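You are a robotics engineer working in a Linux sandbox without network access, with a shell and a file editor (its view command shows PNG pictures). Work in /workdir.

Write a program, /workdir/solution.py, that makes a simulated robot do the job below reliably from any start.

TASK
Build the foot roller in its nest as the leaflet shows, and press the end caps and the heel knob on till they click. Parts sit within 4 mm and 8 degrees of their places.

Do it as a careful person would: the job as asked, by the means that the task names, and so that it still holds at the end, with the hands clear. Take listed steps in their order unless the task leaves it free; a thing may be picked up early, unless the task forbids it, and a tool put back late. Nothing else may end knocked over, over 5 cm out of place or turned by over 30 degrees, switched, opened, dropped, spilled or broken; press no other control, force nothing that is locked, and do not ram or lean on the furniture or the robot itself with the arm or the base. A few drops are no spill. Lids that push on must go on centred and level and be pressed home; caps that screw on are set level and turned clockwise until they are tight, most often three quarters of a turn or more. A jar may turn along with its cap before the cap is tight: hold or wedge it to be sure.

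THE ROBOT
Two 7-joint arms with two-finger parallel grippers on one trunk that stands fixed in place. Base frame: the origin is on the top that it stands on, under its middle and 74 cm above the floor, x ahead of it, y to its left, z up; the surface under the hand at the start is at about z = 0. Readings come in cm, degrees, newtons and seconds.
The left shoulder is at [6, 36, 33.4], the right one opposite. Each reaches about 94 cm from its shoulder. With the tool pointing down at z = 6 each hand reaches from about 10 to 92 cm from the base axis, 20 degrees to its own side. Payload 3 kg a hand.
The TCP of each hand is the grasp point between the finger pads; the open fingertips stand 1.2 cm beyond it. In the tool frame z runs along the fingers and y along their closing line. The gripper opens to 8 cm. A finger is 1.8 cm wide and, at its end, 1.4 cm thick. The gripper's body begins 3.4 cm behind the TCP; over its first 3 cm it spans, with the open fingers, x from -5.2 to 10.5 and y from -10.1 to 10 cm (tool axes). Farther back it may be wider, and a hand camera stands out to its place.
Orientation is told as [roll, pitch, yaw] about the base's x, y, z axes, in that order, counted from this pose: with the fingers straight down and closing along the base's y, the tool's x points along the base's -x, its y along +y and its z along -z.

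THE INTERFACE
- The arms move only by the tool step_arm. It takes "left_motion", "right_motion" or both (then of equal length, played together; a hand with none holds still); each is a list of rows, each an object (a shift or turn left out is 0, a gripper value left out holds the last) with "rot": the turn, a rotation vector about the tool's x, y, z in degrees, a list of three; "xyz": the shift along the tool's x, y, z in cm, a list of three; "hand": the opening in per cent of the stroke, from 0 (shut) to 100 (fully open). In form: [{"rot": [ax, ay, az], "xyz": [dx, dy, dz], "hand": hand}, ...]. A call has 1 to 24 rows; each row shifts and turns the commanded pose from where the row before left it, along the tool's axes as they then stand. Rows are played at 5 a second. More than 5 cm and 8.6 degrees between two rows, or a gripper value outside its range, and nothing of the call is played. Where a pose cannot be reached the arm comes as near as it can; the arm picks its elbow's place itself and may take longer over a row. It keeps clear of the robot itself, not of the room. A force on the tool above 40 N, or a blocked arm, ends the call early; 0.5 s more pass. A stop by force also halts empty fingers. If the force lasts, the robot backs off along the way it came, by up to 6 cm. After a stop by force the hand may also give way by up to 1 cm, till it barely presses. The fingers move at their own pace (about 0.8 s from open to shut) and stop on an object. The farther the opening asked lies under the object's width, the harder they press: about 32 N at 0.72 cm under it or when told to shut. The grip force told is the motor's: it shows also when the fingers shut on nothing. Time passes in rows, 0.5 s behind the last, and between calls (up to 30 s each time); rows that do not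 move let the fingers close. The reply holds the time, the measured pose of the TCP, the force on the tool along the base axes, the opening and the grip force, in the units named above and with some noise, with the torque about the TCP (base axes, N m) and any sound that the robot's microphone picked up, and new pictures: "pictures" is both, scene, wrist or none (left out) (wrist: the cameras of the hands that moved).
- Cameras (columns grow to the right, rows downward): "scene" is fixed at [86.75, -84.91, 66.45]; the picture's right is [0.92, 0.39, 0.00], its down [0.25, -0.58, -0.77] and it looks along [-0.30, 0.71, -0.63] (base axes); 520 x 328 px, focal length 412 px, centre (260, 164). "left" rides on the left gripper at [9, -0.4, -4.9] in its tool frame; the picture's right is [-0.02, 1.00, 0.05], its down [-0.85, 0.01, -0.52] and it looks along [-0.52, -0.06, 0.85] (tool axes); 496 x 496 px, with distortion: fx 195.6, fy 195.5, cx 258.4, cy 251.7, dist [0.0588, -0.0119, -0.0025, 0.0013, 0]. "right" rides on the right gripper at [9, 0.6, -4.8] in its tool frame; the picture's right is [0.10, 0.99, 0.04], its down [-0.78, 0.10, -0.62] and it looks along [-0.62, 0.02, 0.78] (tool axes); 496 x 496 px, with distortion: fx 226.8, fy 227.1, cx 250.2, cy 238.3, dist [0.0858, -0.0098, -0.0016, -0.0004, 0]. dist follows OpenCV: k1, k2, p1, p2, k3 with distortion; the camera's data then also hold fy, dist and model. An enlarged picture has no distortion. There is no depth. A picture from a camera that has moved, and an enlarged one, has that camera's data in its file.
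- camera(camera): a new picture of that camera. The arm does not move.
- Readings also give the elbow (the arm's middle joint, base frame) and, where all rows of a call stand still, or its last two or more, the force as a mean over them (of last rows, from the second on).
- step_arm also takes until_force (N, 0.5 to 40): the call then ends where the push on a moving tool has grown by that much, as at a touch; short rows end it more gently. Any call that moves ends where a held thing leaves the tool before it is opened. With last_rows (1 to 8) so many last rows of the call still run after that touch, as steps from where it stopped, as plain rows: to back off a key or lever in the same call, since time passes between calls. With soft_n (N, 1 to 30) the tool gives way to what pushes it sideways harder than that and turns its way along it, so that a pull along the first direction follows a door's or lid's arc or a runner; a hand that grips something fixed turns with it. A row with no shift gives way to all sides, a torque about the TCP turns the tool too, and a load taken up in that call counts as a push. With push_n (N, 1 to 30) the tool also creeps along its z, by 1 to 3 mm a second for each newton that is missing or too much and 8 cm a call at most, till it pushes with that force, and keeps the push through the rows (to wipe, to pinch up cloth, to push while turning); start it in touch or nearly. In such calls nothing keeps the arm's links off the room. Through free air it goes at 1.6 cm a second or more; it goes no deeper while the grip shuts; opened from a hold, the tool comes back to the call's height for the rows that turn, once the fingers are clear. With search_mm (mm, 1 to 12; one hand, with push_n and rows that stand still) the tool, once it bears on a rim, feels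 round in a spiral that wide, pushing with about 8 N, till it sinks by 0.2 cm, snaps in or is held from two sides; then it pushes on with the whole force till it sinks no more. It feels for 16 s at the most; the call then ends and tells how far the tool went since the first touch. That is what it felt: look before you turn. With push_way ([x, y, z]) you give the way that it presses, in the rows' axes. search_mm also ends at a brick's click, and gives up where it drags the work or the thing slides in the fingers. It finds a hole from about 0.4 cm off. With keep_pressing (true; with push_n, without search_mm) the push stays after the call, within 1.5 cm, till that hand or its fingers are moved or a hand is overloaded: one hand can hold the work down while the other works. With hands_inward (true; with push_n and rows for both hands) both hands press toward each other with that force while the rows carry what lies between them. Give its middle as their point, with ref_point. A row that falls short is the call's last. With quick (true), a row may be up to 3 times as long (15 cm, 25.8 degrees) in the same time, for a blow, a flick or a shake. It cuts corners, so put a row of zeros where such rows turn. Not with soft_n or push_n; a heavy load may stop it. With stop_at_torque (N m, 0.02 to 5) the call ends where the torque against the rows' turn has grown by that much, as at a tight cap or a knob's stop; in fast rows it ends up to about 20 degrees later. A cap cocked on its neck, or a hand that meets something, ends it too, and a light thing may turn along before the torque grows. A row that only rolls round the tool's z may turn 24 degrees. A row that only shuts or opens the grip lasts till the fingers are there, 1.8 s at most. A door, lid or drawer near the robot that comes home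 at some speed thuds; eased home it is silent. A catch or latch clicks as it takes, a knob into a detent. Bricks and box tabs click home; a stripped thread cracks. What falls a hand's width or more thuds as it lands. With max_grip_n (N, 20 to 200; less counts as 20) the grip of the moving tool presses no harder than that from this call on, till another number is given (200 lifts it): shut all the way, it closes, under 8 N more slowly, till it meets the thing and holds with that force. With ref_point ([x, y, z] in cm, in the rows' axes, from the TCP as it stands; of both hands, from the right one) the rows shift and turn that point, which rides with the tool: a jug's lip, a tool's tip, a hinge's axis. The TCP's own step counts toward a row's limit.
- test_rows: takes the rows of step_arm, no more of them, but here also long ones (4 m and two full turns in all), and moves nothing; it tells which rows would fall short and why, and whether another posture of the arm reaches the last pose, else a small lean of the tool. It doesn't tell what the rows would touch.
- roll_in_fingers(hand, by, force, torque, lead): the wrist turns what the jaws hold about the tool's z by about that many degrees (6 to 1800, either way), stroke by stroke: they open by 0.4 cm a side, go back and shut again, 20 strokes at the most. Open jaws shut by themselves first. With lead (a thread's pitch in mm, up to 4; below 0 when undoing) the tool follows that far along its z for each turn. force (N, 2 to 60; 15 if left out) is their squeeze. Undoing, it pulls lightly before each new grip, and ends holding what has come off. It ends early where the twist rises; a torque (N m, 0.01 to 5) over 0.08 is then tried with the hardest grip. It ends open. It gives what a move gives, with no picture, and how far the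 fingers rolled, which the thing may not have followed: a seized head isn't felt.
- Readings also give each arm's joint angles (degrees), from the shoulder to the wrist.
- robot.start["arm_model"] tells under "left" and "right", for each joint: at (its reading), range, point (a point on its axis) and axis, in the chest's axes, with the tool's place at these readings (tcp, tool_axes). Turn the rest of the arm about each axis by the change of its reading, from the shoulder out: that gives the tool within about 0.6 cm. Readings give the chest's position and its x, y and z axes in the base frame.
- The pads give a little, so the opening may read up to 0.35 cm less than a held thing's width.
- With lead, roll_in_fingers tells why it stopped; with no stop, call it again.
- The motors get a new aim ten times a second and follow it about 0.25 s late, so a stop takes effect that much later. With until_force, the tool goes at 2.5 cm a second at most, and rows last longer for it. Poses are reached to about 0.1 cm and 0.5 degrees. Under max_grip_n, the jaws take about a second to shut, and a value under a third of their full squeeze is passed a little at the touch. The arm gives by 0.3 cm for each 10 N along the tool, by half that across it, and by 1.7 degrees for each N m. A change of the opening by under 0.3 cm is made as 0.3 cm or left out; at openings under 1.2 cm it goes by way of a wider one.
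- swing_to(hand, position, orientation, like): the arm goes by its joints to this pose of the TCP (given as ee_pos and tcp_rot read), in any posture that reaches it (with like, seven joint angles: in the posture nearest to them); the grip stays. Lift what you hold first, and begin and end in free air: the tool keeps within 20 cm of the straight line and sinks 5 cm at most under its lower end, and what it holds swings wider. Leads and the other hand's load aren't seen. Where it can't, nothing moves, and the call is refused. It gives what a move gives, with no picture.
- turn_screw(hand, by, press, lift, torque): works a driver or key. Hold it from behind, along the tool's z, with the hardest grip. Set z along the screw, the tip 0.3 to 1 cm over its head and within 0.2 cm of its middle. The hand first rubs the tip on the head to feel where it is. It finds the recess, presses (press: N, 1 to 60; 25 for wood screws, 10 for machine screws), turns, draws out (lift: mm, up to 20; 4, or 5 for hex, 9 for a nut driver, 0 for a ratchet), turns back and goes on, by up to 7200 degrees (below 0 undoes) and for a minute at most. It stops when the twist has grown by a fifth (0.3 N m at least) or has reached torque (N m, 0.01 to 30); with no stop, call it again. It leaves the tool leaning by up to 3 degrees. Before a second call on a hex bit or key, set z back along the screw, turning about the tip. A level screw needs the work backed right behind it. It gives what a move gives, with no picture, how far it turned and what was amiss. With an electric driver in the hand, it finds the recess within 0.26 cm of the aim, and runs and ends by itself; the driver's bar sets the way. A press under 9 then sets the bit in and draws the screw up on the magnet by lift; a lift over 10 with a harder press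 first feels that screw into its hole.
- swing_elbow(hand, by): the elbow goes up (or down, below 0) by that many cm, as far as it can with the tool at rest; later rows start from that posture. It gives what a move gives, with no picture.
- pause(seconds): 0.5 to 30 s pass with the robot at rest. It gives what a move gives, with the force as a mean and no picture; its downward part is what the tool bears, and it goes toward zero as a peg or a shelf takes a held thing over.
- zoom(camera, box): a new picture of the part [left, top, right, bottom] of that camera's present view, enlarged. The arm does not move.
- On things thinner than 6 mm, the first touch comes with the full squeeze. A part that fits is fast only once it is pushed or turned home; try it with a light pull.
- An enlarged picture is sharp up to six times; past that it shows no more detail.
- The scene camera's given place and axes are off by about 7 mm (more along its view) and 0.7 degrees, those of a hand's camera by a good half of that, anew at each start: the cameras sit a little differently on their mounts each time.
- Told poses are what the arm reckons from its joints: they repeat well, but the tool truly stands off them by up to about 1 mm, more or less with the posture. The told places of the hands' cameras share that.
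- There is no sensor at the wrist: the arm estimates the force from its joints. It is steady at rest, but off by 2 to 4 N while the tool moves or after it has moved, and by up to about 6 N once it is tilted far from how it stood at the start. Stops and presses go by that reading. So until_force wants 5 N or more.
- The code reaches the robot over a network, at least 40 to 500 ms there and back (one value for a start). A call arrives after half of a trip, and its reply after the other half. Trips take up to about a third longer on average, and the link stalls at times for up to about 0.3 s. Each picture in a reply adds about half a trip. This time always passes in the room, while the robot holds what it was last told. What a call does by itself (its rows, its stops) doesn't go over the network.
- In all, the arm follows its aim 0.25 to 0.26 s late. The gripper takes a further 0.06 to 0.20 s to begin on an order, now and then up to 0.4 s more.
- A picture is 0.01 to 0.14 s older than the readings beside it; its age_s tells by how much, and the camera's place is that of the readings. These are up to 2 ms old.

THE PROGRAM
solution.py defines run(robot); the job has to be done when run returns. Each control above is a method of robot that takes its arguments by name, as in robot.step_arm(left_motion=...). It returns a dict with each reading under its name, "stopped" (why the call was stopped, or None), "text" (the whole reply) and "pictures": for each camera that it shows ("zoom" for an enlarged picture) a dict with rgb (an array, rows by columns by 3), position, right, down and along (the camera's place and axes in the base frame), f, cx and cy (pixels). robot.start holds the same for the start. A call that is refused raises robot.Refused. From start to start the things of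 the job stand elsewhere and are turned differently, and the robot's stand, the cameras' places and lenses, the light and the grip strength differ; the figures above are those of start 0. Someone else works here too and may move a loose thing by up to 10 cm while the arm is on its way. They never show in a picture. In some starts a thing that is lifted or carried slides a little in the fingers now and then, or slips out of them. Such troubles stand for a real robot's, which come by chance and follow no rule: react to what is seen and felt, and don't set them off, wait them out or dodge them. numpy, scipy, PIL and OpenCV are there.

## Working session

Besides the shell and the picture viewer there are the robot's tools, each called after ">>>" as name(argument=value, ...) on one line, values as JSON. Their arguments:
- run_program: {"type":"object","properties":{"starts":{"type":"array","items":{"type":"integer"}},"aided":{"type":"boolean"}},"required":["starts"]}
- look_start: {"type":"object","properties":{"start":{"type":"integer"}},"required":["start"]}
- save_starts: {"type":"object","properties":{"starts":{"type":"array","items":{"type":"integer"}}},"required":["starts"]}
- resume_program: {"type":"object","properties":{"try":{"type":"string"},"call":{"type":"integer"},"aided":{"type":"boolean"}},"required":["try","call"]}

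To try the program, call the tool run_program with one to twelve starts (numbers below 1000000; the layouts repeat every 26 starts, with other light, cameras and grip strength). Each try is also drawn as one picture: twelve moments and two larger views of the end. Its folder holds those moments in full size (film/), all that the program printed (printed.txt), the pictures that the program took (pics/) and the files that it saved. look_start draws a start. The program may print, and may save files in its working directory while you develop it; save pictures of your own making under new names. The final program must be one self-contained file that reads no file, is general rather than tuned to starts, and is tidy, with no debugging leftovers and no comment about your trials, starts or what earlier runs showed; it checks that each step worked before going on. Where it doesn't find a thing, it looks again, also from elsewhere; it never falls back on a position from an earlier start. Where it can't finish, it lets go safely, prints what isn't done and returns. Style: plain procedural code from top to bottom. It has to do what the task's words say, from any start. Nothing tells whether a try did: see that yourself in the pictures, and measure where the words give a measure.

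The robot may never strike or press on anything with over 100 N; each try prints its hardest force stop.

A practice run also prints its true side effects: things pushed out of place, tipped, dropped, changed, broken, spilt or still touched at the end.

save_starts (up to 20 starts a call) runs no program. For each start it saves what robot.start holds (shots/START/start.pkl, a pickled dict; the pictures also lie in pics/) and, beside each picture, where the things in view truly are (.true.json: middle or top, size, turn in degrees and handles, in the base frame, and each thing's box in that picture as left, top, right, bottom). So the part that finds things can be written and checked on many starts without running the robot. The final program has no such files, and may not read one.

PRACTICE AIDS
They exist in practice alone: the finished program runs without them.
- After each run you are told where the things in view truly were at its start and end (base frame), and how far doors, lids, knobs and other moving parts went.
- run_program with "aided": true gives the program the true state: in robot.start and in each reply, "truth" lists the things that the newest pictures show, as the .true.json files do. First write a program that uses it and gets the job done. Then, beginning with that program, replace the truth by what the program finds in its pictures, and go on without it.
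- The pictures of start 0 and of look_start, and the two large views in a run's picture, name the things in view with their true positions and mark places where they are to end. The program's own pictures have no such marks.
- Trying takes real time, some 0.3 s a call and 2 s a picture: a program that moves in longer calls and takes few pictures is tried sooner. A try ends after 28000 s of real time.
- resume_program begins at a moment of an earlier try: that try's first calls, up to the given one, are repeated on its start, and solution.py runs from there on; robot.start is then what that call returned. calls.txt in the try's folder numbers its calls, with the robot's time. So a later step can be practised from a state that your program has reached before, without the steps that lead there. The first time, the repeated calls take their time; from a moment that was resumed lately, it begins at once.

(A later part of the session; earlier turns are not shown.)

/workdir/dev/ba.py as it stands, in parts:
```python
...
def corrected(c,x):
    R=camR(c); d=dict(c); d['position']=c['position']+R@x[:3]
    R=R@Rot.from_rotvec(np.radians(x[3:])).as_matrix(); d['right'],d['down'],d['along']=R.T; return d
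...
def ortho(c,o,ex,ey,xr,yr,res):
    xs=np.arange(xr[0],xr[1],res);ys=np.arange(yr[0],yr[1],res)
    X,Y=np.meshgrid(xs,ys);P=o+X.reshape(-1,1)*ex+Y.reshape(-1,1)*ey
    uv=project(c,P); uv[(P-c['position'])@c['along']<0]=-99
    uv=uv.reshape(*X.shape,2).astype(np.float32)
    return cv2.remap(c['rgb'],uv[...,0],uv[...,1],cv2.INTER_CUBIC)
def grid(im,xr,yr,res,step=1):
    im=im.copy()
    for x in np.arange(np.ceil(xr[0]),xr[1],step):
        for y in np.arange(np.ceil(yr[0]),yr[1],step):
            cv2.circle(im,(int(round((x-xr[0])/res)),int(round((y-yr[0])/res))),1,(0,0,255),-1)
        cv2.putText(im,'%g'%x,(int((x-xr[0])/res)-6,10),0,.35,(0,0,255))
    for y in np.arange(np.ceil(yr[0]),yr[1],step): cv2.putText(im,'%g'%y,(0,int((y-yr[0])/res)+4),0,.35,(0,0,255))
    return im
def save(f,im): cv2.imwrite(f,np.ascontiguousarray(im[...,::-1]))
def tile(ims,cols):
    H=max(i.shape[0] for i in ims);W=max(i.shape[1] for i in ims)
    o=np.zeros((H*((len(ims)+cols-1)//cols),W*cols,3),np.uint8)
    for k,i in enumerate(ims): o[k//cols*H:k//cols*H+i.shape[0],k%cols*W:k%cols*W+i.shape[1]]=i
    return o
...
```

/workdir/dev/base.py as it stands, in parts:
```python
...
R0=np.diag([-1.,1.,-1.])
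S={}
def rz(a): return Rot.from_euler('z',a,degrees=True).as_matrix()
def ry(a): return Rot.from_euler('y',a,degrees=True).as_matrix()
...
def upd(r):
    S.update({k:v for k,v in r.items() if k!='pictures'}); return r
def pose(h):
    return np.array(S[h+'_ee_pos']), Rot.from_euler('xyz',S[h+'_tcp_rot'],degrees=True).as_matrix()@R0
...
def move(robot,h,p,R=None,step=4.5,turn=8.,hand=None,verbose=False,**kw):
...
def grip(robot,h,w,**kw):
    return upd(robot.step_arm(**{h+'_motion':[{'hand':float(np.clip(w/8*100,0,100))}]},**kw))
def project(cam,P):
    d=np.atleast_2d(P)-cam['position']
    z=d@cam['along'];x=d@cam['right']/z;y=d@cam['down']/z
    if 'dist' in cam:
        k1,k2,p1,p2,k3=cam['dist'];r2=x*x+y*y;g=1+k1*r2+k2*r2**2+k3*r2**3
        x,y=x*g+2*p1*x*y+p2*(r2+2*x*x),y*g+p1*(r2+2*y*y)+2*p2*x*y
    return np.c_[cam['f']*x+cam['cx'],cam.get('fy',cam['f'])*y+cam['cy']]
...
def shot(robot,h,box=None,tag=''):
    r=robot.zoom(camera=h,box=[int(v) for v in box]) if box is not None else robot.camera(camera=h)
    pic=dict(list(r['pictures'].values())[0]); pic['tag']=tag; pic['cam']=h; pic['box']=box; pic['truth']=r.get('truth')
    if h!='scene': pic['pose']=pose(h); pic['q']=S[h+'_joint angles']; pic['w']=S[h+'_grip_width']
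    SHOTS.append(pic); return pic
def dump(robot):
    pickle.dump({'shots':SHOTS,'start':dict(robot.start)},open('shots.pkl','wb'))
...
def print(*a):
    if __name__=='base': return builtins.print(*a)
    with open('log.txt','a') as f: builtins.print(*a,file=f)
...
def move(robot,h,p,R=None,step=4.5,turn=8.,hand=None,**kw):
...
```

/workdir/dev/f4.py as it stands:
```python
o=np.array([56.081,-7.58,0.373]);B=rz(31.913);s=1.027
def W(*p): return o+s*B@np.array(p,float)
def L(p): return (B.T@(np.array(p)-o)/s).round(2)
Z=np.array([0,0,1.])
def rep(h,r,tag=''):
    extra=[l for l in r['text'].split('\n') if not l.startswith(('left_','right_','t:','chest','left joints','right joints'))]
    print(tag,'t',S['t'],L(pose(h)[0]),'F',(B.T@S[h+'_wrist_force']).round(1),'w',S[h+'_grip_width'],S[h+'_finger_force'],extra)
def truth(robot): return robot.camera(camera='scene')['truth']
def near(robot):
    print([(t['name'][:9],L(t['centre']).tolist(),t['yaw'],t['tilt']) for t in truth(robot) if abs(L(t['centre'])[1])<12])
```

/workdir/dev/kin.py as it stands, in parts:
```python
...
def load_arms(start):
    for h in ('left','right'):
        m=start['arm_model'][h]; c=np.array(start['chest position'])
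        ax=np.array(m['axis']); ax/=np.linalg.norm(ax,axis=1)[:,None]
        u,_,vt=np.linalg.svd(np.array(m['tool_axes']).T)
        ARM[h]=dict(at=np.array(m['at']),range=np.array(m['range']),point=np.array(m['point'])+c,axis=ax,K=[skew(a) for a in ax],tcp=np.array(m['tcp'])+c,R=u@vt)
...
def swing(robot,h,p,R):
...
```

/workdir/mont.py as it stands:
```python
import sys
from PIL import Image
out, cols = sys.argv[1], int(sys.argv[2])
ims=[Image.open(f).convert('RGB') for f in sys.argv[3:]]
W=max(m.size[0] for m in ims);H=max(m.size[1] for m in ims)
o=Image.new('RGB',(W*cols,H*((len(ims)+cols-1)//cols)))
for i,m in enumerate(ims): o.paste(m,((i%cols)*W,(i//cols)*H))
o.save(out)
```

>>> run_program(starts=[4], aided=true)

```text
start 4: the program ran to its end; ended at 139 s after 83 calls; force stops 0; side effects: none; picture: runs/009_start4/film.png
truly, at the start (base frame, cm): ribbed brown roller middle [60.6, -28.8, 2.2], turned -148.0 degrees; fluted teal roller middle [54.7, -32.5, 2.2], turned -148.0 degrees; fluted teal roller middle [66.4, -25.2, 2.2], turned 35.0 degrees; ribbed brown roller middle [66.8, -39.0, 2.2], turned 32.0 degrees; roller axle middle [36.7, 5.5, 1.7], turned -148.0 degrees; fluted teal roller middle [78.8, -31.5, 2.2], turned -148.0 degrees; ribbed brown roller middle [69.5, -30.3, 2.2], turned 32.0 degrees; ribbed brown roller middle [75.4, -26.6, 2.2], turned 32.0 degrees; fluted teal roller middle [72.3, -21.5, 2.2], turned 32.0 degrees; roller axle middle [33.3, 3.4, 1.7], turned -148.0 degrees; ribbed brown roller middle [64.0, -34.4, 2.2], turned 28.0 degrees; fluted teal roller middle [60.4, -41.8, 2.2], turned 28.0 degrees; fluted teal roller middle [57.7, -37.6, 2.2], turned 32.0 degrees; ribbed brown roller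 middle [72.9, -35.2, 2.2], turned -148.0 degrees; roller axle middle [29.9, 1.3, 1.7], turned -148.0 degrees; axle end cap middle [42.4, 26.6, 1.5], turned 32.0 degrees
truly, at the end (base frame, cm): ribbed brown roller middle [59.0, -0.7, 3.2], turned 32.0 degrees; fluted teal roller middle [54.7, -32.5, 2.2], turned -148.0 degrees; fluted teal roller middle [62.2, -5.8, 3.2], turned 32.0 degrees; ribbed brown roller middle [66.8, -39.0, 2.1], turned 32.0 degrees; roller axle middle [61.1, -4.1, 3.3], turned 32.0 degrees; fluted teal roller middle [78.7, -31.5, 2.2], turned -148.0 degrees; ribbed brown roller middle [69.5, -30.3, 2.1], turned 32.0 degrees; ribbed brown roller middle [63.8, -8.3, 3.2], turned 32.0 degrees; fluted teal roller middle [60.6, -3.2, 3.2], turned 32.0 degrees; roller axle middle [33.3, 3.4, 1.7], turned -148.0 degrees; ribbed brown roller middle [64.0, -34.4, 2.2], turned 28.0 degrees; fluted teal roller middle [60.4, -41.8, 2.2], turned 28.0 degrees; fluted teal roller middle [57.7, -37.6, 2.1], turned 32.0 degrees; ribbed brown roller middle [72.8, -35.2, 2.2], turned -148.0 degrees; roller axle middle [29.9, 1.3, 1.7], turned -148.0 degrees; axle end cap middle [60.0, -18.8, 1.5], turned 31.0 degrees
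```

```bash
cd /workdir && d=$(ls -d runs/* | tail -1); cut -c1-330 $d/log.txt; python3 mont.py v/a.png 3 $(ls $d/pics/*zoom.png); tail -2 $d/calls.txt
```

```text
swing left err [-0.03 -0.01 -0.02] 0.22 q [ -7. -35.  -0. 157.   0.  58.  -7.] dq [ 0. -0. -0.  0. -0. -0. -0.] fk [ 0.01 -0.04 -0.01] dt 1.7 None
above t 11.9 [6.05 4.15 7.08] F [0.4 1.4 0.1] w 3.43 37.3 []
place t 14.4 [5.99 4.04 3.14] F [ 0.3 -1.8 -0.5] w 3.43 37.1 []
slide t 16.1 [6.   4.49 3.08] F [ 2.3 -2.6 -0.5] w 3.43 38.0 []
[('ribbed br', [5.92, 4.32, 2.75], 32.0, 90)]
above t 29.0 [5.93 1.17 7.15] F [-0.5 -1.1 -1.1] w 3.43 36.5 []
place t 31.5 [6.   1.15 3.15] F [ 1.6 -0.1  3.2] w 3.43 37.6 []
slide t 33.2 [6.05 1.47 3.14] F [ 1.6 -3.   2.5] w 3.43 36.7 []
[('ribbed br', [5.94, 4.53, 2.75], 32.0, 90), ('fluted te', [5.98, 1.65, 2.75], 32.0, 90)]
above t 45.9 [ 6.03 -1.86  7.11] F [-1.6 -2.3 -1.1] w 3.47 36.9 []
place t 48.4 [ 6.   -1.86  3.08] F [ 0.1  0.9 -1.3] w 3.47 36.6 []
slide t 50.1 [ 6.05 -1.44  3.07] F [ 0.4 -0.6 -1.9] w 3.47 36.2 []
[('ribbed br', [5.94, 4.53, 2.75], 32.0, 90), ('fluted te', [5.96, -1.33, 2.75], 32.0, 90), ('fluted te', [5.98, 1.65, 2.75], 32.0, 90)]
above t 61.4 [ 6.   -4.49  7.05] F [-0.1 -2.4 -1.2] w 3.47 37.4 []
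place t 64.2 [ 6.   -4.45  3.13] F [ 1.  -0.6  2.2] w 3.47 36.5 ["stopped in row 9 (right hand): the force on the tool changed by as much as was asked; the commanded pose now lies on the row's line, as far along as the tool got"]
slide t 65.3 [ 5.99 -4.44  3.13] F [ 3.  -0.9  3.4] w 3.47 37.3 []
[('ribbed br', [5.94, 4.53, 2.75], 32.0, 90), ('fluted te', [5.96, -1.33, 2.75], 32.0, 90), ('ribbed br', [5.95, -4.3, 2.75], 32.0, 90), ('fluted te', [5.98, 1.65, 2.75], 32.0, 90)]
swing left err [ 0.    0.02 -0.01] 0.13 q [  47.   10.    0.  135.    0.   35. -191.] dq [-3. -0.  3.  0. -1.  0.  1.] fk [-0.03 -0.05  0.04] dt 5.2 None
swing left err [ 0.02 -0.02 -0.01] 0.24 q [ 23.   6.   0. 148.   0.  27. -35.] dq [ 1.  0. -1. -0.  0.  0. -0.] fk [-0.03 -0.04 -0.01] dt 5.0 None
pre t 90.3 [ 5.97 24.59  3.29] F [-0.4  0.6 -0.4] w 2.07 37.4 []
in t 92.2 [ 5.99 22.99  3.26] F [ 0.5  1.8 -0.6] w 2.07 36.9 []
in t 94.3 [ 5.97 21.03  3.29] F [-0.1  2.1  0.1] w 2.07 36.9 []
in t 97.2 [ 6.02 18.03  3.29] F [-0.4  1.7 -0.8] w 2.07 37.6 []
in t 100.2 [ 5.97 15.01  3.25] F [-1.6  2.  -1.8] w 2.07 37.1 []
in t 103.1 [ 6.02 12.03  3.26] F [ 0.7  1.2 -0.9] w 2.07 36.6 []
in t 105.2 [ 5.95 10.09  3.25] F [ 1.   0.9 -1.1] w 2.07 36.8 []
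in t 106.7 [5.95 9.09 3.29] F [ 1.1  1.3 -2.2] w 2.07 37.2 []
in t 107.8 [6.04 8.65 3.28] F [ 1.   0.8 -2. ] w 2.07 37.0 []
in t 108.9 [5.98 8.3  3.26] F [ 1.5  1.2 -1.2] w 2.07 37.6 []
in t 109.8 [6.02 8.18 3.22] F [0.1 6.2 1.1] w 2.07 36.8 []
[('ribbed br', [6.04, 4.13, 2.85], 33.0, 90), ('fluted te', [5.97, -1.68, 2.85], 33.0, 90), ('roller ax', [6.02, 0.24, 2.85], 31.0, 90), ('ribbed br', [6.01, -4.57, 2.85], 33.0, 90), ('fluted te', [5.99, 1.29, 2.85], 33.0, 90)]
open t 111.6 [6.02 8.17 3.2 ] F [0.9 0.3 0.9] w 3.24 0.0 []
[('ribbed br', [6.04, 4.13, 2.75], 32.0, 90), ('fluted te', [5.97, -1.68, 2.75], 32.0, 90), ('roller ax', [6.02, 0.24, 2.85], 32.0, 90), ('ribbed br', [6.01, -4.57, 2.75], 32.0, 90), ('fluted te', [5.99, 1.29, 2.75], 32.0, 90)]
cap t 126.7 [ 6.25 35.37  1.36] F [-3.3  1.5 -0.2] w 2.65 37.2 []
capdown t 133.7 [ -2.57 -11.2    1.6 ] F [-0.7  2.2  3. ] w 2.07 36.8 []
[(array([ -2.54, -11.29,   1.1 ]), 31.0, 90)]
82 138.8 s step_arm
83 139.1 s camera
```

View /workdir/v/a.png

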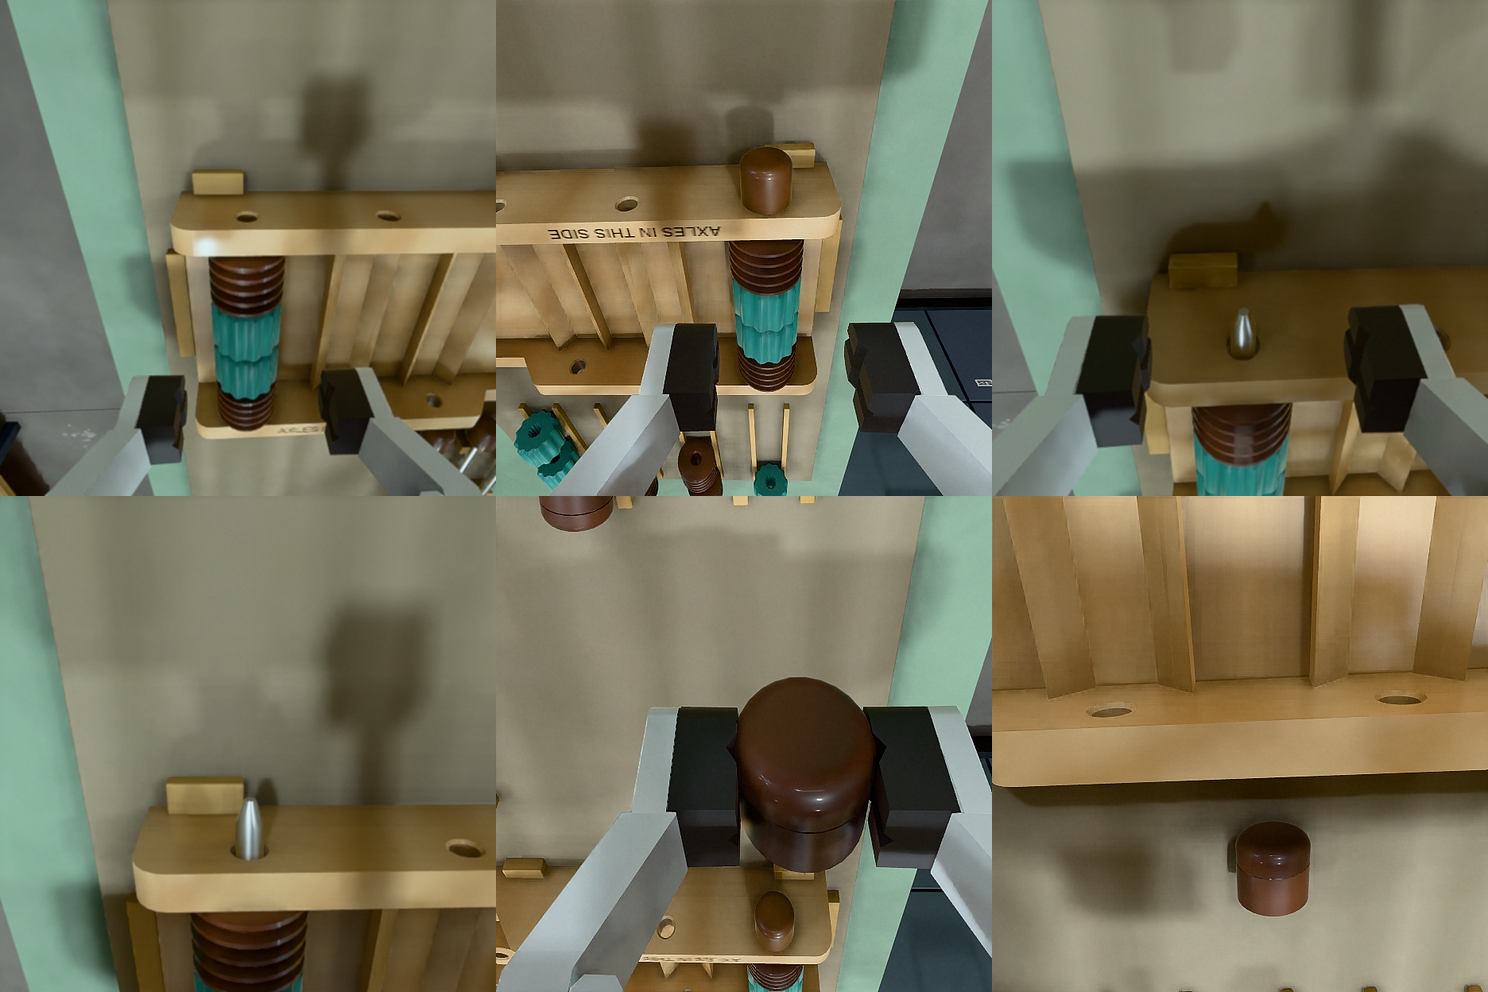

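```bash
cd /workdir
cat > dev/e5.py <<'E'
def run(robot):
    upd(robot.pause(seconds=0.5)); load_arms(pickle.loads(ST))
    h='right'
    def ax(): print([(t['name'][5:],L(t['centre']).tolist(),t['yaw'],t['tilt']) for t in truth(robot) if 'axle' in t['name'] and L(t['centre'])[1]<12])
    rep('left',move(robot,'left',W(6,22,12)),'l')
    R=B@rz(-90)@R0; p=W(-2.54,-11.29,1.1)
    swing(robot,h,p+12*Z,R)
    for i in range(3): rep(h,upd(robot.step_arm(right_motion=[{}])),'still')
    for i in range(2):
        rep(h,move(robot,h,W(-2.54,-31.29,12),R),'far');rep(h,move(robot,h,W(-2.54,-11.29,12),R),'back')
    move(robot,h,p+3*Z,R,hand=40);rep(h,move(robot,h,p+.4*Z,R,step=1),'down');rep(h,grip(robot,h,0),'grip');move(robot,h,p+12*Z,R)
    R=B@rz(90)@R0
    swing(robot,h,W(6,-12,13),R);rep(h,move(robot,h,W(6,-11,3.3),R,step=2),'pre');shot(robot,h,[170,260,330,420]);ax()
    for y in (-10,-9.5,-9,-8.6):
        rep(h,move(robot,h,W(6,y,3.3),R,step=.2,until_force=15),'in')
    ax();shot(robot,h,[170,260,330,420])
    rep('left',move(robot,'left',W(6,12.5,12)),'l');rep('left',move(robot,'left',W(6,12.5,3.1),step=1),'l')
    for y in (11.5,10.8,10.4,10.1,9.9): rep('left',move(robot,'left',W(6,y,3.1),step=.2,until_force=25),'lpush');print(B.T@S['right_wrist_force'])
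    ax()
    for y in (-8.4,-8.2,-8,-7.8,-7.6,-7.4):
        r=move(robot,h,W(6,y,3.3),R,step=.1);rep(h,r,'in')
        if r['stopped']: break
    ax();grip(robot,h,3.2);move(robot,h,W(6,-9,10));move(robot,'left',W(6,11,3.1));move(robot,'left',W(6,14,12));ax();move(robot,h,W(6,-3,9));shot(robot,h,[150,50,350,250])
    grip(robot,h,0);move(robot,h,W(0,-9,9));move(robot,h,W(0,-9,3.5));shot(robot,'left',[100,200,400,496])
    for y in (-8.2,-8,-7.8,-7.6): rep(h,move(robot,h,W(0,y,3.5),R,step=.1),'framepush')
    shot(robot,'left',[100,200,400,496]);ax()
    move(robot,h,W(0,-9,3.5));move(robot,h,W(0,-9,10));shot(robot,'left',[100,200,400,496])
    dump(robot)
E
python3 -c "
import pickle
d=pickle.load(open('shots/4/start.pkl','rb'))
print('ST=',pickle.dumps({k:d[k] for k in ('arm_model','chest position')}))" > dev/st4.py
cat dev/base.py dev/kin.py dev/f4.py dev/st4.py dev/e5.py > solution.py
```

```text
(no output)
```

>>> resume_program(try="009_start4", call=82, aided=true)

```text
start 4: the program ran to its end; ended at 215 s after 59 calls; force stops 0; side effects: none; picture: runs/010_start4/film.png
truly, at the start (base frame, cm): ribbed brown roller middle [60.6, -28.8, 2.2], turned -148.0 degrees; fluted teal roller middle [54.7, -32.5, 2.2], turned -148.0 degrees; fluted teal roller middle [66.4, -25.2, 2.2], turned 35.0 degrees; ribbed brown roller middle [66.8, -39.0, 2.2], turned 32.0 degrees; roller axle middle [36.7, 5.5, 1.7], turned -148.0 degrees; fluted teal roller middle [78.8, -31.5, 2.2], turned -148.0 degrees; ribbed brown roller middle [69.5, -30.3, 2.2], turned 32.0 degrees; ribbed brown roller middle [75.4, -26.6, 2.2], turned 32.0 degrees; fluted teal roller middle [72.3, -21.5, 2.2], turned 32.0 degrees; roller axle middle [33.3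, 3.4, 1.7], turned -148.0 degrees; ribbed brown roller middle [64.0, -34.4, 2.2], turned 28.0 degrees; fluted teal roller middle [60.4, -41.8, 2.2], turned 28.0 degrees; fluted teal roller middle [57.7, -37.6, 2.2], turned 32.0 degrees; ribbed brown roller middle [72.9, -35.2, 2.2], turned -148.0 degrees; roller axle middle [29.9, 1.3, 1.7], turned -148.0 degrees; axle end cap middle [42.4, 26.6, 1.5], turned 32.0 degrees
truly, at the end (base frame, cm): ribbed brown roller middle [58.9, -0.6, 3.2], turned 32.0 degrees; fluted teal roller middle [54.7, -32.4, 2.2], turned -148.0 degrees; fluted teal roller middle [62.1, -5.7, 3.2], turned 32.0 degrees; ribbed brown roller middle [66.8, -39.0, 2.1], turned 32.0 degrees; roller axle middle [61.0, -4.0, 3.3], turned 32.0 degrees; fluted teal roller middle [78.7, -31.5, 2.2], turned -148.0 degrees; ribbed brown roller middle [69.5, -30.2, 2.1], turned 32.0 degrees; ribbed brown roller middle [63.7, -8.2, 3.2], turned 32.0 degrees; fluted teal roller middle [60.5, -3.1, 3.2], turned 32.0 degrees; roller axle middle [33.2, 3.4, 1.7], turned -148.0 degrees; ribbed brown roller middle [64.0, -34.4, 2.2], turned 28.0 degrees; fluted teal roller middle [60.4, -41.8, 2.2], turned 28.0 degrees; fluted teal roller middle [57.7, -37.6, 2.1], turned 32.0 degrees; ribbed brown roller middle [72.8, -35.2, 2.2], turned -148.0 degrees; roller axle middle [29.9, 1.3, 1.7], turned -148.0 degrees; axle end cap middle [65.8, -11.6, 3.3], turned -148.0 degrees
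```

```bash
cd /workdir && d=$(ls -d runs/* | tail -1); cut -c1-250 $d/log.txt; python3 mont.py v/a.png 3 $(ls $d/pics/*zoom.png | tail -6); tail -2 $d/calls.txt
```

```text
l t 141.2 [ 6.02 22.   12.01] F [-1.1  0.2  0. ] w 0.0 29.0 []
swing right err [-0.01  0.02 -0.01] 0.11 q [ 18.  20.   0. 124.   0.  36.  76.] dq [ 1. -0. -1.  0.  0. -0. -0.] fk [-0.02 -0.01  0.02] dt 6.0 None
still t 148.2 [ -2.53 -11.27  12.78] F [ 0.6 -0.5  0.7] w 4.17 0.0 []
still t 149.1 [ -2.54 -11.26  12.77] F [ 0.6 -0.6  0.7] w 4.17 0.1 []
still t 150.0 [ -2.54 -11.26  12.77] F [ 0.6 -0.5  0.7] w 4.17 0.0 []
far t 151.7 [ -2.51 -31.35  11.97] F [ 1.3 -0.4 -0.4] w 4.17 0.0 []
back t 153.4 [ -2.56 -11.29  11.96] F [ 0.7 -1.3 -0.8] w 4.17 0.1 []
far t 155.1 [ -2.54 -31.34  11.95] F [-0.6 -0.4 -0.7] w 4.17 0.0 []
back t 156.9 [ -2.56 -11.23  12.02] F [ 0.9 -1.6  0.3] w 4.17 0.1 []
down t 159.5 [ -2.55 -11.28   1.46] F [ 0.4 -0.9  0. ] w 3.16 0.1 []
grip t 160.8 [ -2.57 -11.27   1.45] F [ 0.2 -0.7 -0.2] w 2.07 36.8 []
swing right err [ 0.02 -0.06 -0.01] 0.34 q [  19.   32.    0.  103.    0.   45. -103.] dq [-2.  0.  2. -0. -2.  0.  1.] fk [0.02 0.03 0.05] dt 5.1 None
pre t 169.1 [  6.04 -10.99   3.28] F [-1.2 -0.3 -1.9] w 2.07 37.0 []
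[('r axle', [5.94, 0.29, 2.85], 32.0, 90), ('end cap', [5.99, -10.86, 2.85], -149.0, 90)]
in t 171.6 [  5.98 -10.02   3.3 ] F [ 3.2 -0.5 -0.8] w 2.07 37.3 []
in t 172.9 [ 6.05 -9.48  3.3 ] F [ 1.6 -0.8 -0.8] w 2.07 36.4 []
in t 174.2 [ 6.01 -9.03  3.26] F [ 1.3  0.  -2. ] w 2.07 36.9 []
in t 175.5 [ 6.03 -8.59  3.3 ] F [ 1.6 -0.5 -0.2] w 2.07 37.1 []
[('r axle', [5.94, 0.29, 2.85], 32.0, 90), ('end cap', [6.0, -8.46, 2.85], -149.0, 90)]
l t 177.5 [ 6.06 12.51 12.  ] F [0.8 0.6 1.2] w 0.0 28.9 []
l t 180.3 [ 6.06 12.5   3.17] F [-0.6  1.2  1.9] w 0.0 28.7 []
lpush t 182.2 [ 6.03 11.55  3.15] F [0.7 1.  0.4] w 0.0 28.4 []
[ 0.11994951 -2.07740514 -2.        ]
lpush t 183.7 [ 6.01 10.81  3.12] F [-0.1  1.  -0.2] w 0.0 28.5 []
[ 0.11994951 -2.07740514 -2.        ]
lpush t 185.0 [ 6.03 10.46  3.17] F [-0.2  0.4 -0.7] w 0.0 28.8 []
[ 0.08792743 -1.93965687 -2.        ]
lpush t 186.1 [ 6.   10.11  3.14] F [-1.   0.9 -0.4] w 0.0 28.8 []
[ 0.08792743 -1.93965687 -2.        ]
lpush t 187.2 [ 6.03 10.08  3.13] F [-1.2  4.2  0.5] w 0.0 28.4 []
[ 0.08792743 -1.93965687 -2.        ]
[('r axle', [5.94, 0.29, 2.85], 32.0, 90), ('end cap', [6.0, -8.46, 2.85], -149.0, 90)]
in t 188.8 [ 6.   -8.56  3.29] F [ 0.  -8.1 -0.4] w 2.07 36.6 []
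in t 190.1 [ 5.97 -8.49  3.31] F [ 0.4 -8.8 -0.7] w 2.07 36.0 []
in t 191.4 [ 5.95 -8.41  3.32] F [ -0.  -11.2  -0.7] w 2.07 36.9 []
in t 192.7 [ 5.94 -8.35  3.32] F [ -0.8 -12.5  -0.4] w 2.07 37.5 []
in t 194.0 [ 5.93 -8.32  3.33] F [ -1.2 -17.   -0.9] w 2.07 36.9 []
in t 195.3 [ 5.96 -8.3   3.35] F [ -0.6 -19.4  -0.9] w 2.07 37.1 []
[('r axle', [5.96, 0.51, 2.85], 33.0, 90), ('end cap', [5.93, -8.19, 2.95], -151.0, 90)]
[('r axle', [5.94, 0.29, 2.85], 32.0, 90), ('end cap', [5.91, -8.41, 2.85], -148.0, 90)]
framepush t 208.1 [ 0.04 -8.23  3.52] F [-1.6 -1.6  0.4] w 0.0 29.0 []
framepush t 209.4 [ 0.04 -8.06  3.52] F [-1.5 -2.2  0. ] w 0.0 29.0 []
framepush t 210.7 [ 0.03 -8.01  3.53] F [ 1.4 -7.  -0.7] w 0.0 29.0 []
framepush t 212.0 [ 0.05 -7.96  3.58] F [ 4.5 -9.6 -1.2] w 0.0 28.5 []
[('r axle', [5.91, 0.43, 2.85], 33.0, 90), ('end cap', [5.96, -8.33, 2.85], -150.0, 90)]
140 214.6 s step_arm
141 214.8 s zoom
```

View /workdir/v/a.png

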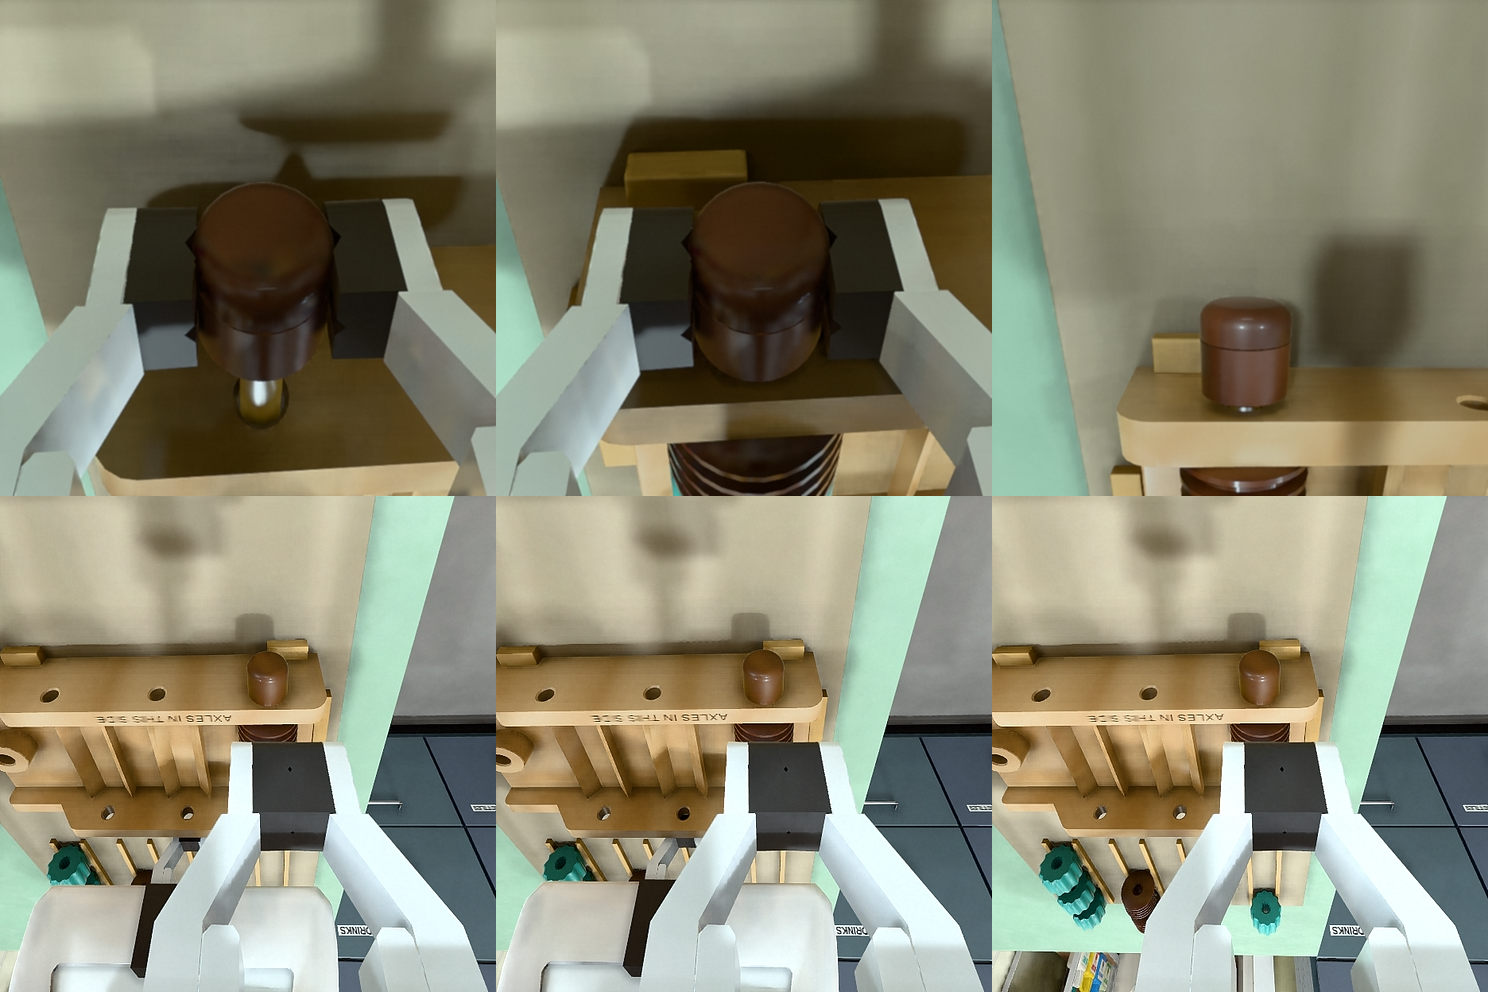

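```bash
cd /workdir && grep -n "18[5-9]\.\|17[5-7]\." runs/010_start4/calls.txt; cat > dev/f4b.py <<'E'
STD={'stopped','text','t','truth','pictures','chest position','chest axes'}|{h+k for h in ('left','right') for k in ('_ee_pos','_tcp_rot','_wrist_force','_ft_torque','_grip_width','_finger_force','_joint angles','_elbow'," joints allow a turn about the tool's z of")}
def rep(h,r,tag=''):
    print(tag,'t',S['t'],L(pose(h)[0]),'FR',(B.T@S['right_wrist_force']).round(1),'FL',(B.T@S['left_wrist_force']).round(1),'w',S[h+'_grip_width'],(r['stopped'] or '')[:90],{k:v for k,v in r.items() if k not in STD and not k.startswith('stopped')})
E
cat > dev/e5.py <<'E'
def run(robot):
    upd(robot.pause(seconds=0.5)); load_arms(pickle.loads(ST))
    h='right'
    def ax(): print([(t['name'][5:],L(t['centre']).tolist(),t['yaw'],t['tilt']) for t in truth(robot) if 'axle' in t['name'] and L(t['centre'])[1]<12])
    R=B@rz(90)@R0
    for i in range(9):
        r=upd(robot.step_arm(left_motion=[{'xyz':[-.1,0,0]}]*2,right_motion=[{'xyz':[-.1,0,0]}]*2));rep(h,r,'in');ax()
        if r['stopped'] or (B.T@S['right_wrist_force'])[1]<-32: break
    print(r['text'])
    shot(robot,h,[170,260,330,420])
    move(robot,'left',W(6,11,3.1),step=.2)
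    grip(robot,h,3.2);move(robot,h,W(6,-9,10));move(robot,'left',W(6,14,12));ax();move(robot,h,W(6,-1,9));shot(robot,h,[150,50,350,250])
    dump(robot)
E
cat dev/base.py dev/kin.py dev/f4.py dev/f4b.py dev/st4.py dev/e5.py > solution.py
```

```text
104:104 175.5 s step_arm
105:105 175.7 s camera
106:106 176.1 s zoom
107:107 177.5 s step_arm
111:111 185.0 s step_arm
112:112 186.1 s step_arm
113:113 187.2 s step_arm
114:114 187.4 s camera
115:115 188.8 s step_arm
```

>>> resume_program(try="010_start4", call=112, aided=true)

```text
start 4: the program ran to its end; ended at 205 s after 23 calls; force stops 1, the hardest at 42 N; side effects: none; picture: runs/011_start4/film.png
truly, at the start (base frame, cm): ribbed brown roller middle [60.6, -28.8, 2.2], turned -148.0 degrees; fluted teal roller middle [54.7, -32.5, 2.2], turned -148.0 degrees; fluted teal roller middle [66.4, -25.2, 2.2], turned 35.0 degrees; ribbed brown roller middle [66.8, -39.0, 2.2], turned 32.0 degrees; roller axle middle [36.7, 5.5, 1.7], turned -148.0 degrees; fluted teal roller middle [78.8, -31.5, 2.2], turned -148.0 degrees; ribbed brown roller middle [69.5, -30.3, 2.2], turned 32.0 degrees; ribbed brown roller middle [75.4, -26.6, 2.2], turned 32.0 degrees; fluted teal roller middle [72.3, -21.5, 2.2], turned 32.0 degrees; roller axle middle [33.3, 3.4, 1.7], turned -148.0 degrees; ribbed brown roller middle [64.0, -34.4, 2.2], turned 28.0 degrees; fluted teal roller middle [60.4, -41.8, 2.2], turned 28.0 degrees; fluted teal roller middle [57.7, -37.6, 2.2], turned 32.0 degrees; ribbed brown roller middle [72.9, -35.2, 2.2], turned -148.0 degrees; roller axle middle [29.9, 1.3, 1.7], turned -148.0 degrees; axle end cap middle [42.4, 26.6, 1.5], turned 32.0 degrees
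truly, at the end (base frame, cm): ribbed brown roller middle [59.1, -0.7, 3.2], turned 32.0 degrees; fluted teal roller middle [54.7, -32.5, 2.2], turned -148.0 degrees; fluted teal roller middle [62.2, -5.8, 3.2], turned 32.0 degrees; ribbed brown roller middle [66.8, -39.0, 2.1], turned 32.0 degrees; roller axle middle [61.2, -4.1, 3.3], turned 32.0 degrees; fluted teal roller middle [78.8, -31.5, 2.2], turned -148.0 degrees; ribbed brown roller middle [69.5, -30.3, 2.1], turned 32.0 degrees; ribbed brown roller middle [63.8, -8.3, 3.2], turned 32.0 degrees; fluted teal roller middle [60.6, -3.2, 3.2], turned 32.0 degrees; roller axle middle [33.3, 3.4, 1.7], turned -148.0 degrees; fluted teal roller middle [60.5, -41.8, 2.2], turned 28.0 degrees; fluted teal roller middle [57.7, -37.6, 2.1], turned 32.0 degrees; ribbed brown roller middle [72.9, -35.2, 2.2], turned -148.0 degrees; roller axle middle [29.9, 1.2, 1.7], turned -148.0 degrees; axle end cap middle [65.8, -11.6, 3.3], turned -148.0 degrees; axle end cap middle [37.3, 23.4, 1.5], turned -155.0 degrees
```

```bash
cd /workdir && d=$(ls -d runs/* | tail -1); cut -c1-250 $d/log.txt; python3 mont.py v/a.png 2 $(ls $d/pics/*zoom.png | tail -2); tail -2 $d/calls.txt
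```

```text
in t 188.4 [ 5.95 -8.59  3.28] FR [-0.2 -6.4 -0.8] FL [-1.7  4.5  0.8] w 2.07  {}
[('r axle', [5.94, 0.29, 2.85], 32.0, 90), ('end cap', [6.0, -8.46, 2.85], -150.0, 90)]
in t 189.8 [ 5.95 -8.58  3.3 ] FR [ 0.2 -9.  -0.7] FL [-2.  11.2  2.9] w 2.07  {}
[('r axle', [5.94, 0.29, 2.85], 32.0, 90), ('end cap', [6.0, -8.46, 2.85], -150.0, 90)]
in t 191.2 [ 5.96 -8.57  3.32] FR [ -0.3 -12.3  -1. ] FL [-2.6 17.5  3.8] w 2.07  {}
[('r axle', [5.94, 0.29, 2.85], 32.0, 90), ('end cap', [6.0, -8.46, 2.95], -151.0, 90)]
in t 192.6 [ 5.93 -8.56  3.36] FR [ -0.4 -14.5  -0.1] FL [-3.7 21.9  5.5] w 2.07  {}
[('r axle', [5.94, 0.29, 2.85], 32.0, 90), ('end cap', [5.91, -8.41, 2.95], -151.0, 90)]
in t 194.0 [ 5.94 -8.45  3.36] FR [ -1.3 -17.4  -2.5] FL [-4.3 28.5  7.6] w 2.07  {'heard': 'snap'}
[('r axle', [5.94, 0.29, 2.85], 33.0, 90), ('end cap', [5.96, -8.33, 2.95], -151.0, 90)]
in t 195.4 [ 5.94 -8.45  3.35] FR [  1.7 -23.1  -3.2] FL [-4.6 35.3 10.1] w 2.07  {}
[('r axle', [5.94, 0.29, 2.85], 33.0, 90), ('end cap', [5.91, -8.41, 2.95], -151.0, 90)]
in t 197.0 [ 5.94 -8.4   3.32] FR [ 1.  -1.3 -1.7] FL [-1.6  5.5  0.7] w 2.07 stopped in row 2 (left hand): the force on the tool passed its limit at 42 N (the readings {'stops so far': '1, the hardest at 42 N'}
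[('r axle', [5.94, 0.29, 2.85], 33.0, 90), ('end cap', [5.96, -8.33, 2.95], -151.0, 90)]
t: 197.0
left_ee_pos: [55.92, 4.53, 3.49]
left_tcp_rot: [-0.4, 0.9, -58.1]
left_wrist_force: [-4.3, 3.8, 0.7]
left_ft_torque: [-0.24, -0.22, 0.1]
left_grip_width: 0.04
left_finger_force: 0.2
left_joint angles: [30.1, 35.7, 2.0, 116.1, -2.5, 29.2, -24.1]
left_elbow: [27.61, 23.08, 54.2]
right_ee_pos: [65.82, -11.68, 3.78]
right_tcp_rot: [0.0, 0.5, 121.5]
right_wrist_force: [1.5, -0.6, -1.7]
right_ft_torque: [0.23, 0.23, -0.1]
right_grip_width: 2.07
right_finger_force: 37.0
right_joint angles: [20.9, 41.8, 1.3, 103.7, -2.4, 34.4, -97.6]
right_elbow: [31.31, -26.09, 51.5]
left joints allow a turn about the tool's z of: [220.0, -120.0]
right joints allow a turn about the tool's z of: [90.0, -140.0]
chest position: [-0.01, -0.01, 33.41]
chest axes: [[1.0, 0.0, 0.0], [0.0, 1.0, 0.0], [0.0, 0.0, 1.0]]
stops so far: 1, the hardest at 42 N
stopped in row 2 (left hand): the force on the tool passed its limit at 42 N (the readings are from after the stop); the commanded pose is now the measured one
[('r axle', [6.02, 0.24, 2.85], 32.0, 90), ('end cap', [5.96, -8.33, 2.85], -148.0, 90)]
134 204.2 s step_arm
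135 204.4 s zoom
```

View /workdir/v/a.png

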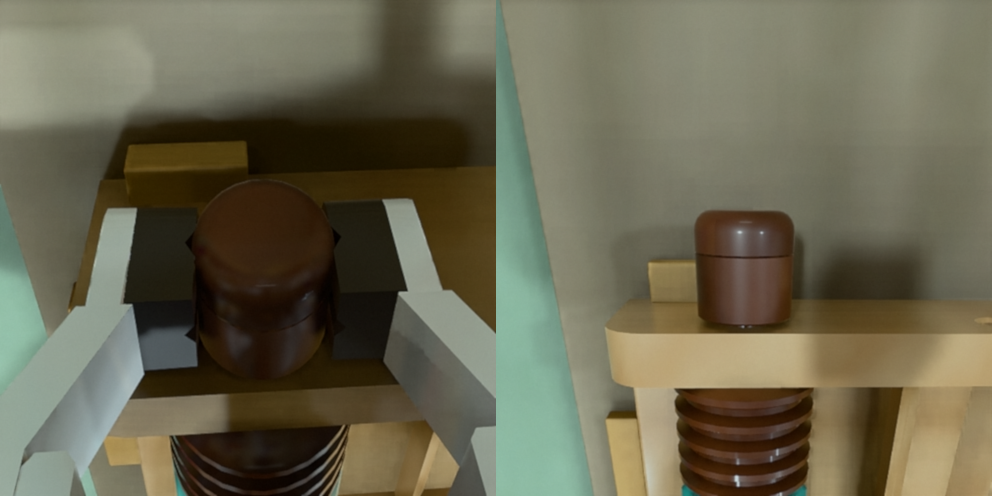

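```bash
cd /workdir
cat > dev/e6.py <<'E'
def run(robot):
    upd(robot.start); load_arms(robot.start)
    swing(robot,'left',W(0,16,22),B@rz(-90)@R0@ry(-30))
    for yaw in (0,90):
        swing(robot,'right',W(0,-14,10),B@rz(yaw)@R0);grip(robot,'right',3);shot(robot,'left',[100,150,400,450],'grip')
    swing(robot,'right',W(0,-25,20),B@rz(0)@R0)
    for y,yaw in ((12,-150),(0,170)):
        swing(robot,'left',W(-5,y,22),B@rz(yaw)@R0);upd(robot.pause(seconds=.5));shot(robot,'left',[0,0,496,496],'leaf')
    swing(robot,'left',[25,75,35],rz(60)@R0);grip(robot,'right',8)
    for yaw in (0,90,180,135):
        if swing(robot,'right',W(-9.5,42,11)-(4*B[:,1] if yaw in (0,180) else 0),B@rz(yaw)@R0):
            upd(robot.pause(seconds=.5));c=shot(robot,'right');u=project(c,W(-9.5,42.5,1.3))[0];shot(robot,'right',[*(u-55),*(u+55)],'knob')
    shot(robot,'scene')
    dump(robot)
E
cat dev/base.py dev/kin.py dev/f4.py dev/f4b.py dev/e6.py > solution.py
```

```text
(no output)
```

>>> run_program(starts=[4], aided=true)

```text
start 4: the program ran to its end; ended at 45 s after 33 calls; force stops 0; side effects: none; picture: runs/012_start4/film.png
truly, at the start (base frame, cm): ribbed brown roller middle [60.6, -28.8, 2.2], turned -148.0 degrees; fluted teal roller middle [54.7, -32.5, 2.2], turned -148.0 degrees; fluted teal roller middle [66.4, -25.2, 2.2], turned 35.0 degrees; ribbed brown roller middle [66.8, -39.0, 2.2], turned 32.0 degrees; roller axle middle [36.7, 5.5, 1.7], turned -148.0 degrees; fluted teal roller middle [78.8, -31.5, 2.2], turned -148.0 degrees; ribbed brown roller middle [69.5, -30.3, 2.2], turned 32.0 degrees; ribbed brown roller middle [75.4, -26.6, 2.2], turned 32.0 degrees; fluted teal roller middle [72.3, -21.5, 2.2], turned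 32.0 degrees; roller axle middle [33.3, 3.4, 1.7], turned -148.0 degrees; ribbed brown roller middle [64.0, -34.4, 2.2], turned 28.0 degrees; fluted teal roller middle [60.4, -41.8, 2.2], turned 28.0 degrees; fluted teal roller middle [57.7, -37.6, 2.2], turned 32.0 degrees; ribbed brown roller middle [72.9, -35.2, 2.2], turned -148.0 degrees; roller axle middle [29.9, 1.3, 1.7], turned -148.0 degrees; axle end cap middle [42.4, 26.6, 1.5], turned 32.0 degrees
truly, at the end (base frame, cm): ribbed brown roller middle [60.6, -28.8, 2.2], turned -148.0 degrees; fluted teal roller middle [54.7, -32.5, 2.2], turned -148.0 degrees; fluted teal roller middle [66.4, -25.2, 2.2], turned 35.0 degrees; ribbed brown roller middle [66.8, -39.0, 2.2], turned 32.0 degrees; roller axle middle [36.7, 5.5, 1.7], turned -148.0 degrees; fluted teal roller middle [78.8, -31.5, 2.2], turned -148.0 degrees; ribbed brown roller middle [69.5, -30.3, 2.2], turned 32.0 degrees; ribbed brown roller middle [75.4, -26.6, 2.2], turned 32.0 degrees; fluted teal roller middle [72.3, -21.5, 2.2], turned 32.0 degrees; roller axle middle [33.3, 3.4, 1.7], turned -148.0 degrees; ribbed brown roller middle [64.0, -34.4, 2.2], turned 28.0 degrees; fluted teal roller middle [60.4, -41.8, 2.2], turned 28.0 degrees; fluted teal roller middle [57.7, -37.6, 2.2], turned 32.0 degrees; ribbed brown roller middle [72.9, -35.2, 2.2], turned -148.0 degrees; roller axle middle [29.9, 1.3, 1.7], turned -148.0 degrees; axle end cap middle [42.4, 26.6, 1.5], turned 32.0 degrees
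```

```bash
cd /workdir && d=$(ls -d runs/* | tail -1); cut -c1-200 $d/log.txt | grep -v "^swing"; cat > t.py <<E
import sys; sys.path.insert(0,'dev')
from ba import *
D=pickle.load(open('$d/shots.pkl','rb'));sh=D['shots']
x,g=pickle.load(open('dev/geo4.pkl','rb'))
C=[corrected(c,x[5:11] if c['cam']=='left' else x[11:17]) if c['cam']!='scene' else c for c in sh]
o=x[:3];B=rz(x[3]);s=x[4];p=o+s*B@[0,-14,10]
ims=[grid(ortho(C[i],p,B[:,0],-B[:,2],(-13,13),(-24,2),.0525),(-13,13),(-24,2),.0525,2) for i in (0,1)]
save('v/a.png',tile(ims+[c['rgb'] for c in C if c['tag'] in('leaf','knob')],4))
pickle.dump(C,open('dev/knob4.pkl','wb'))
E
python3 t.py
```

```text
(no output)
```

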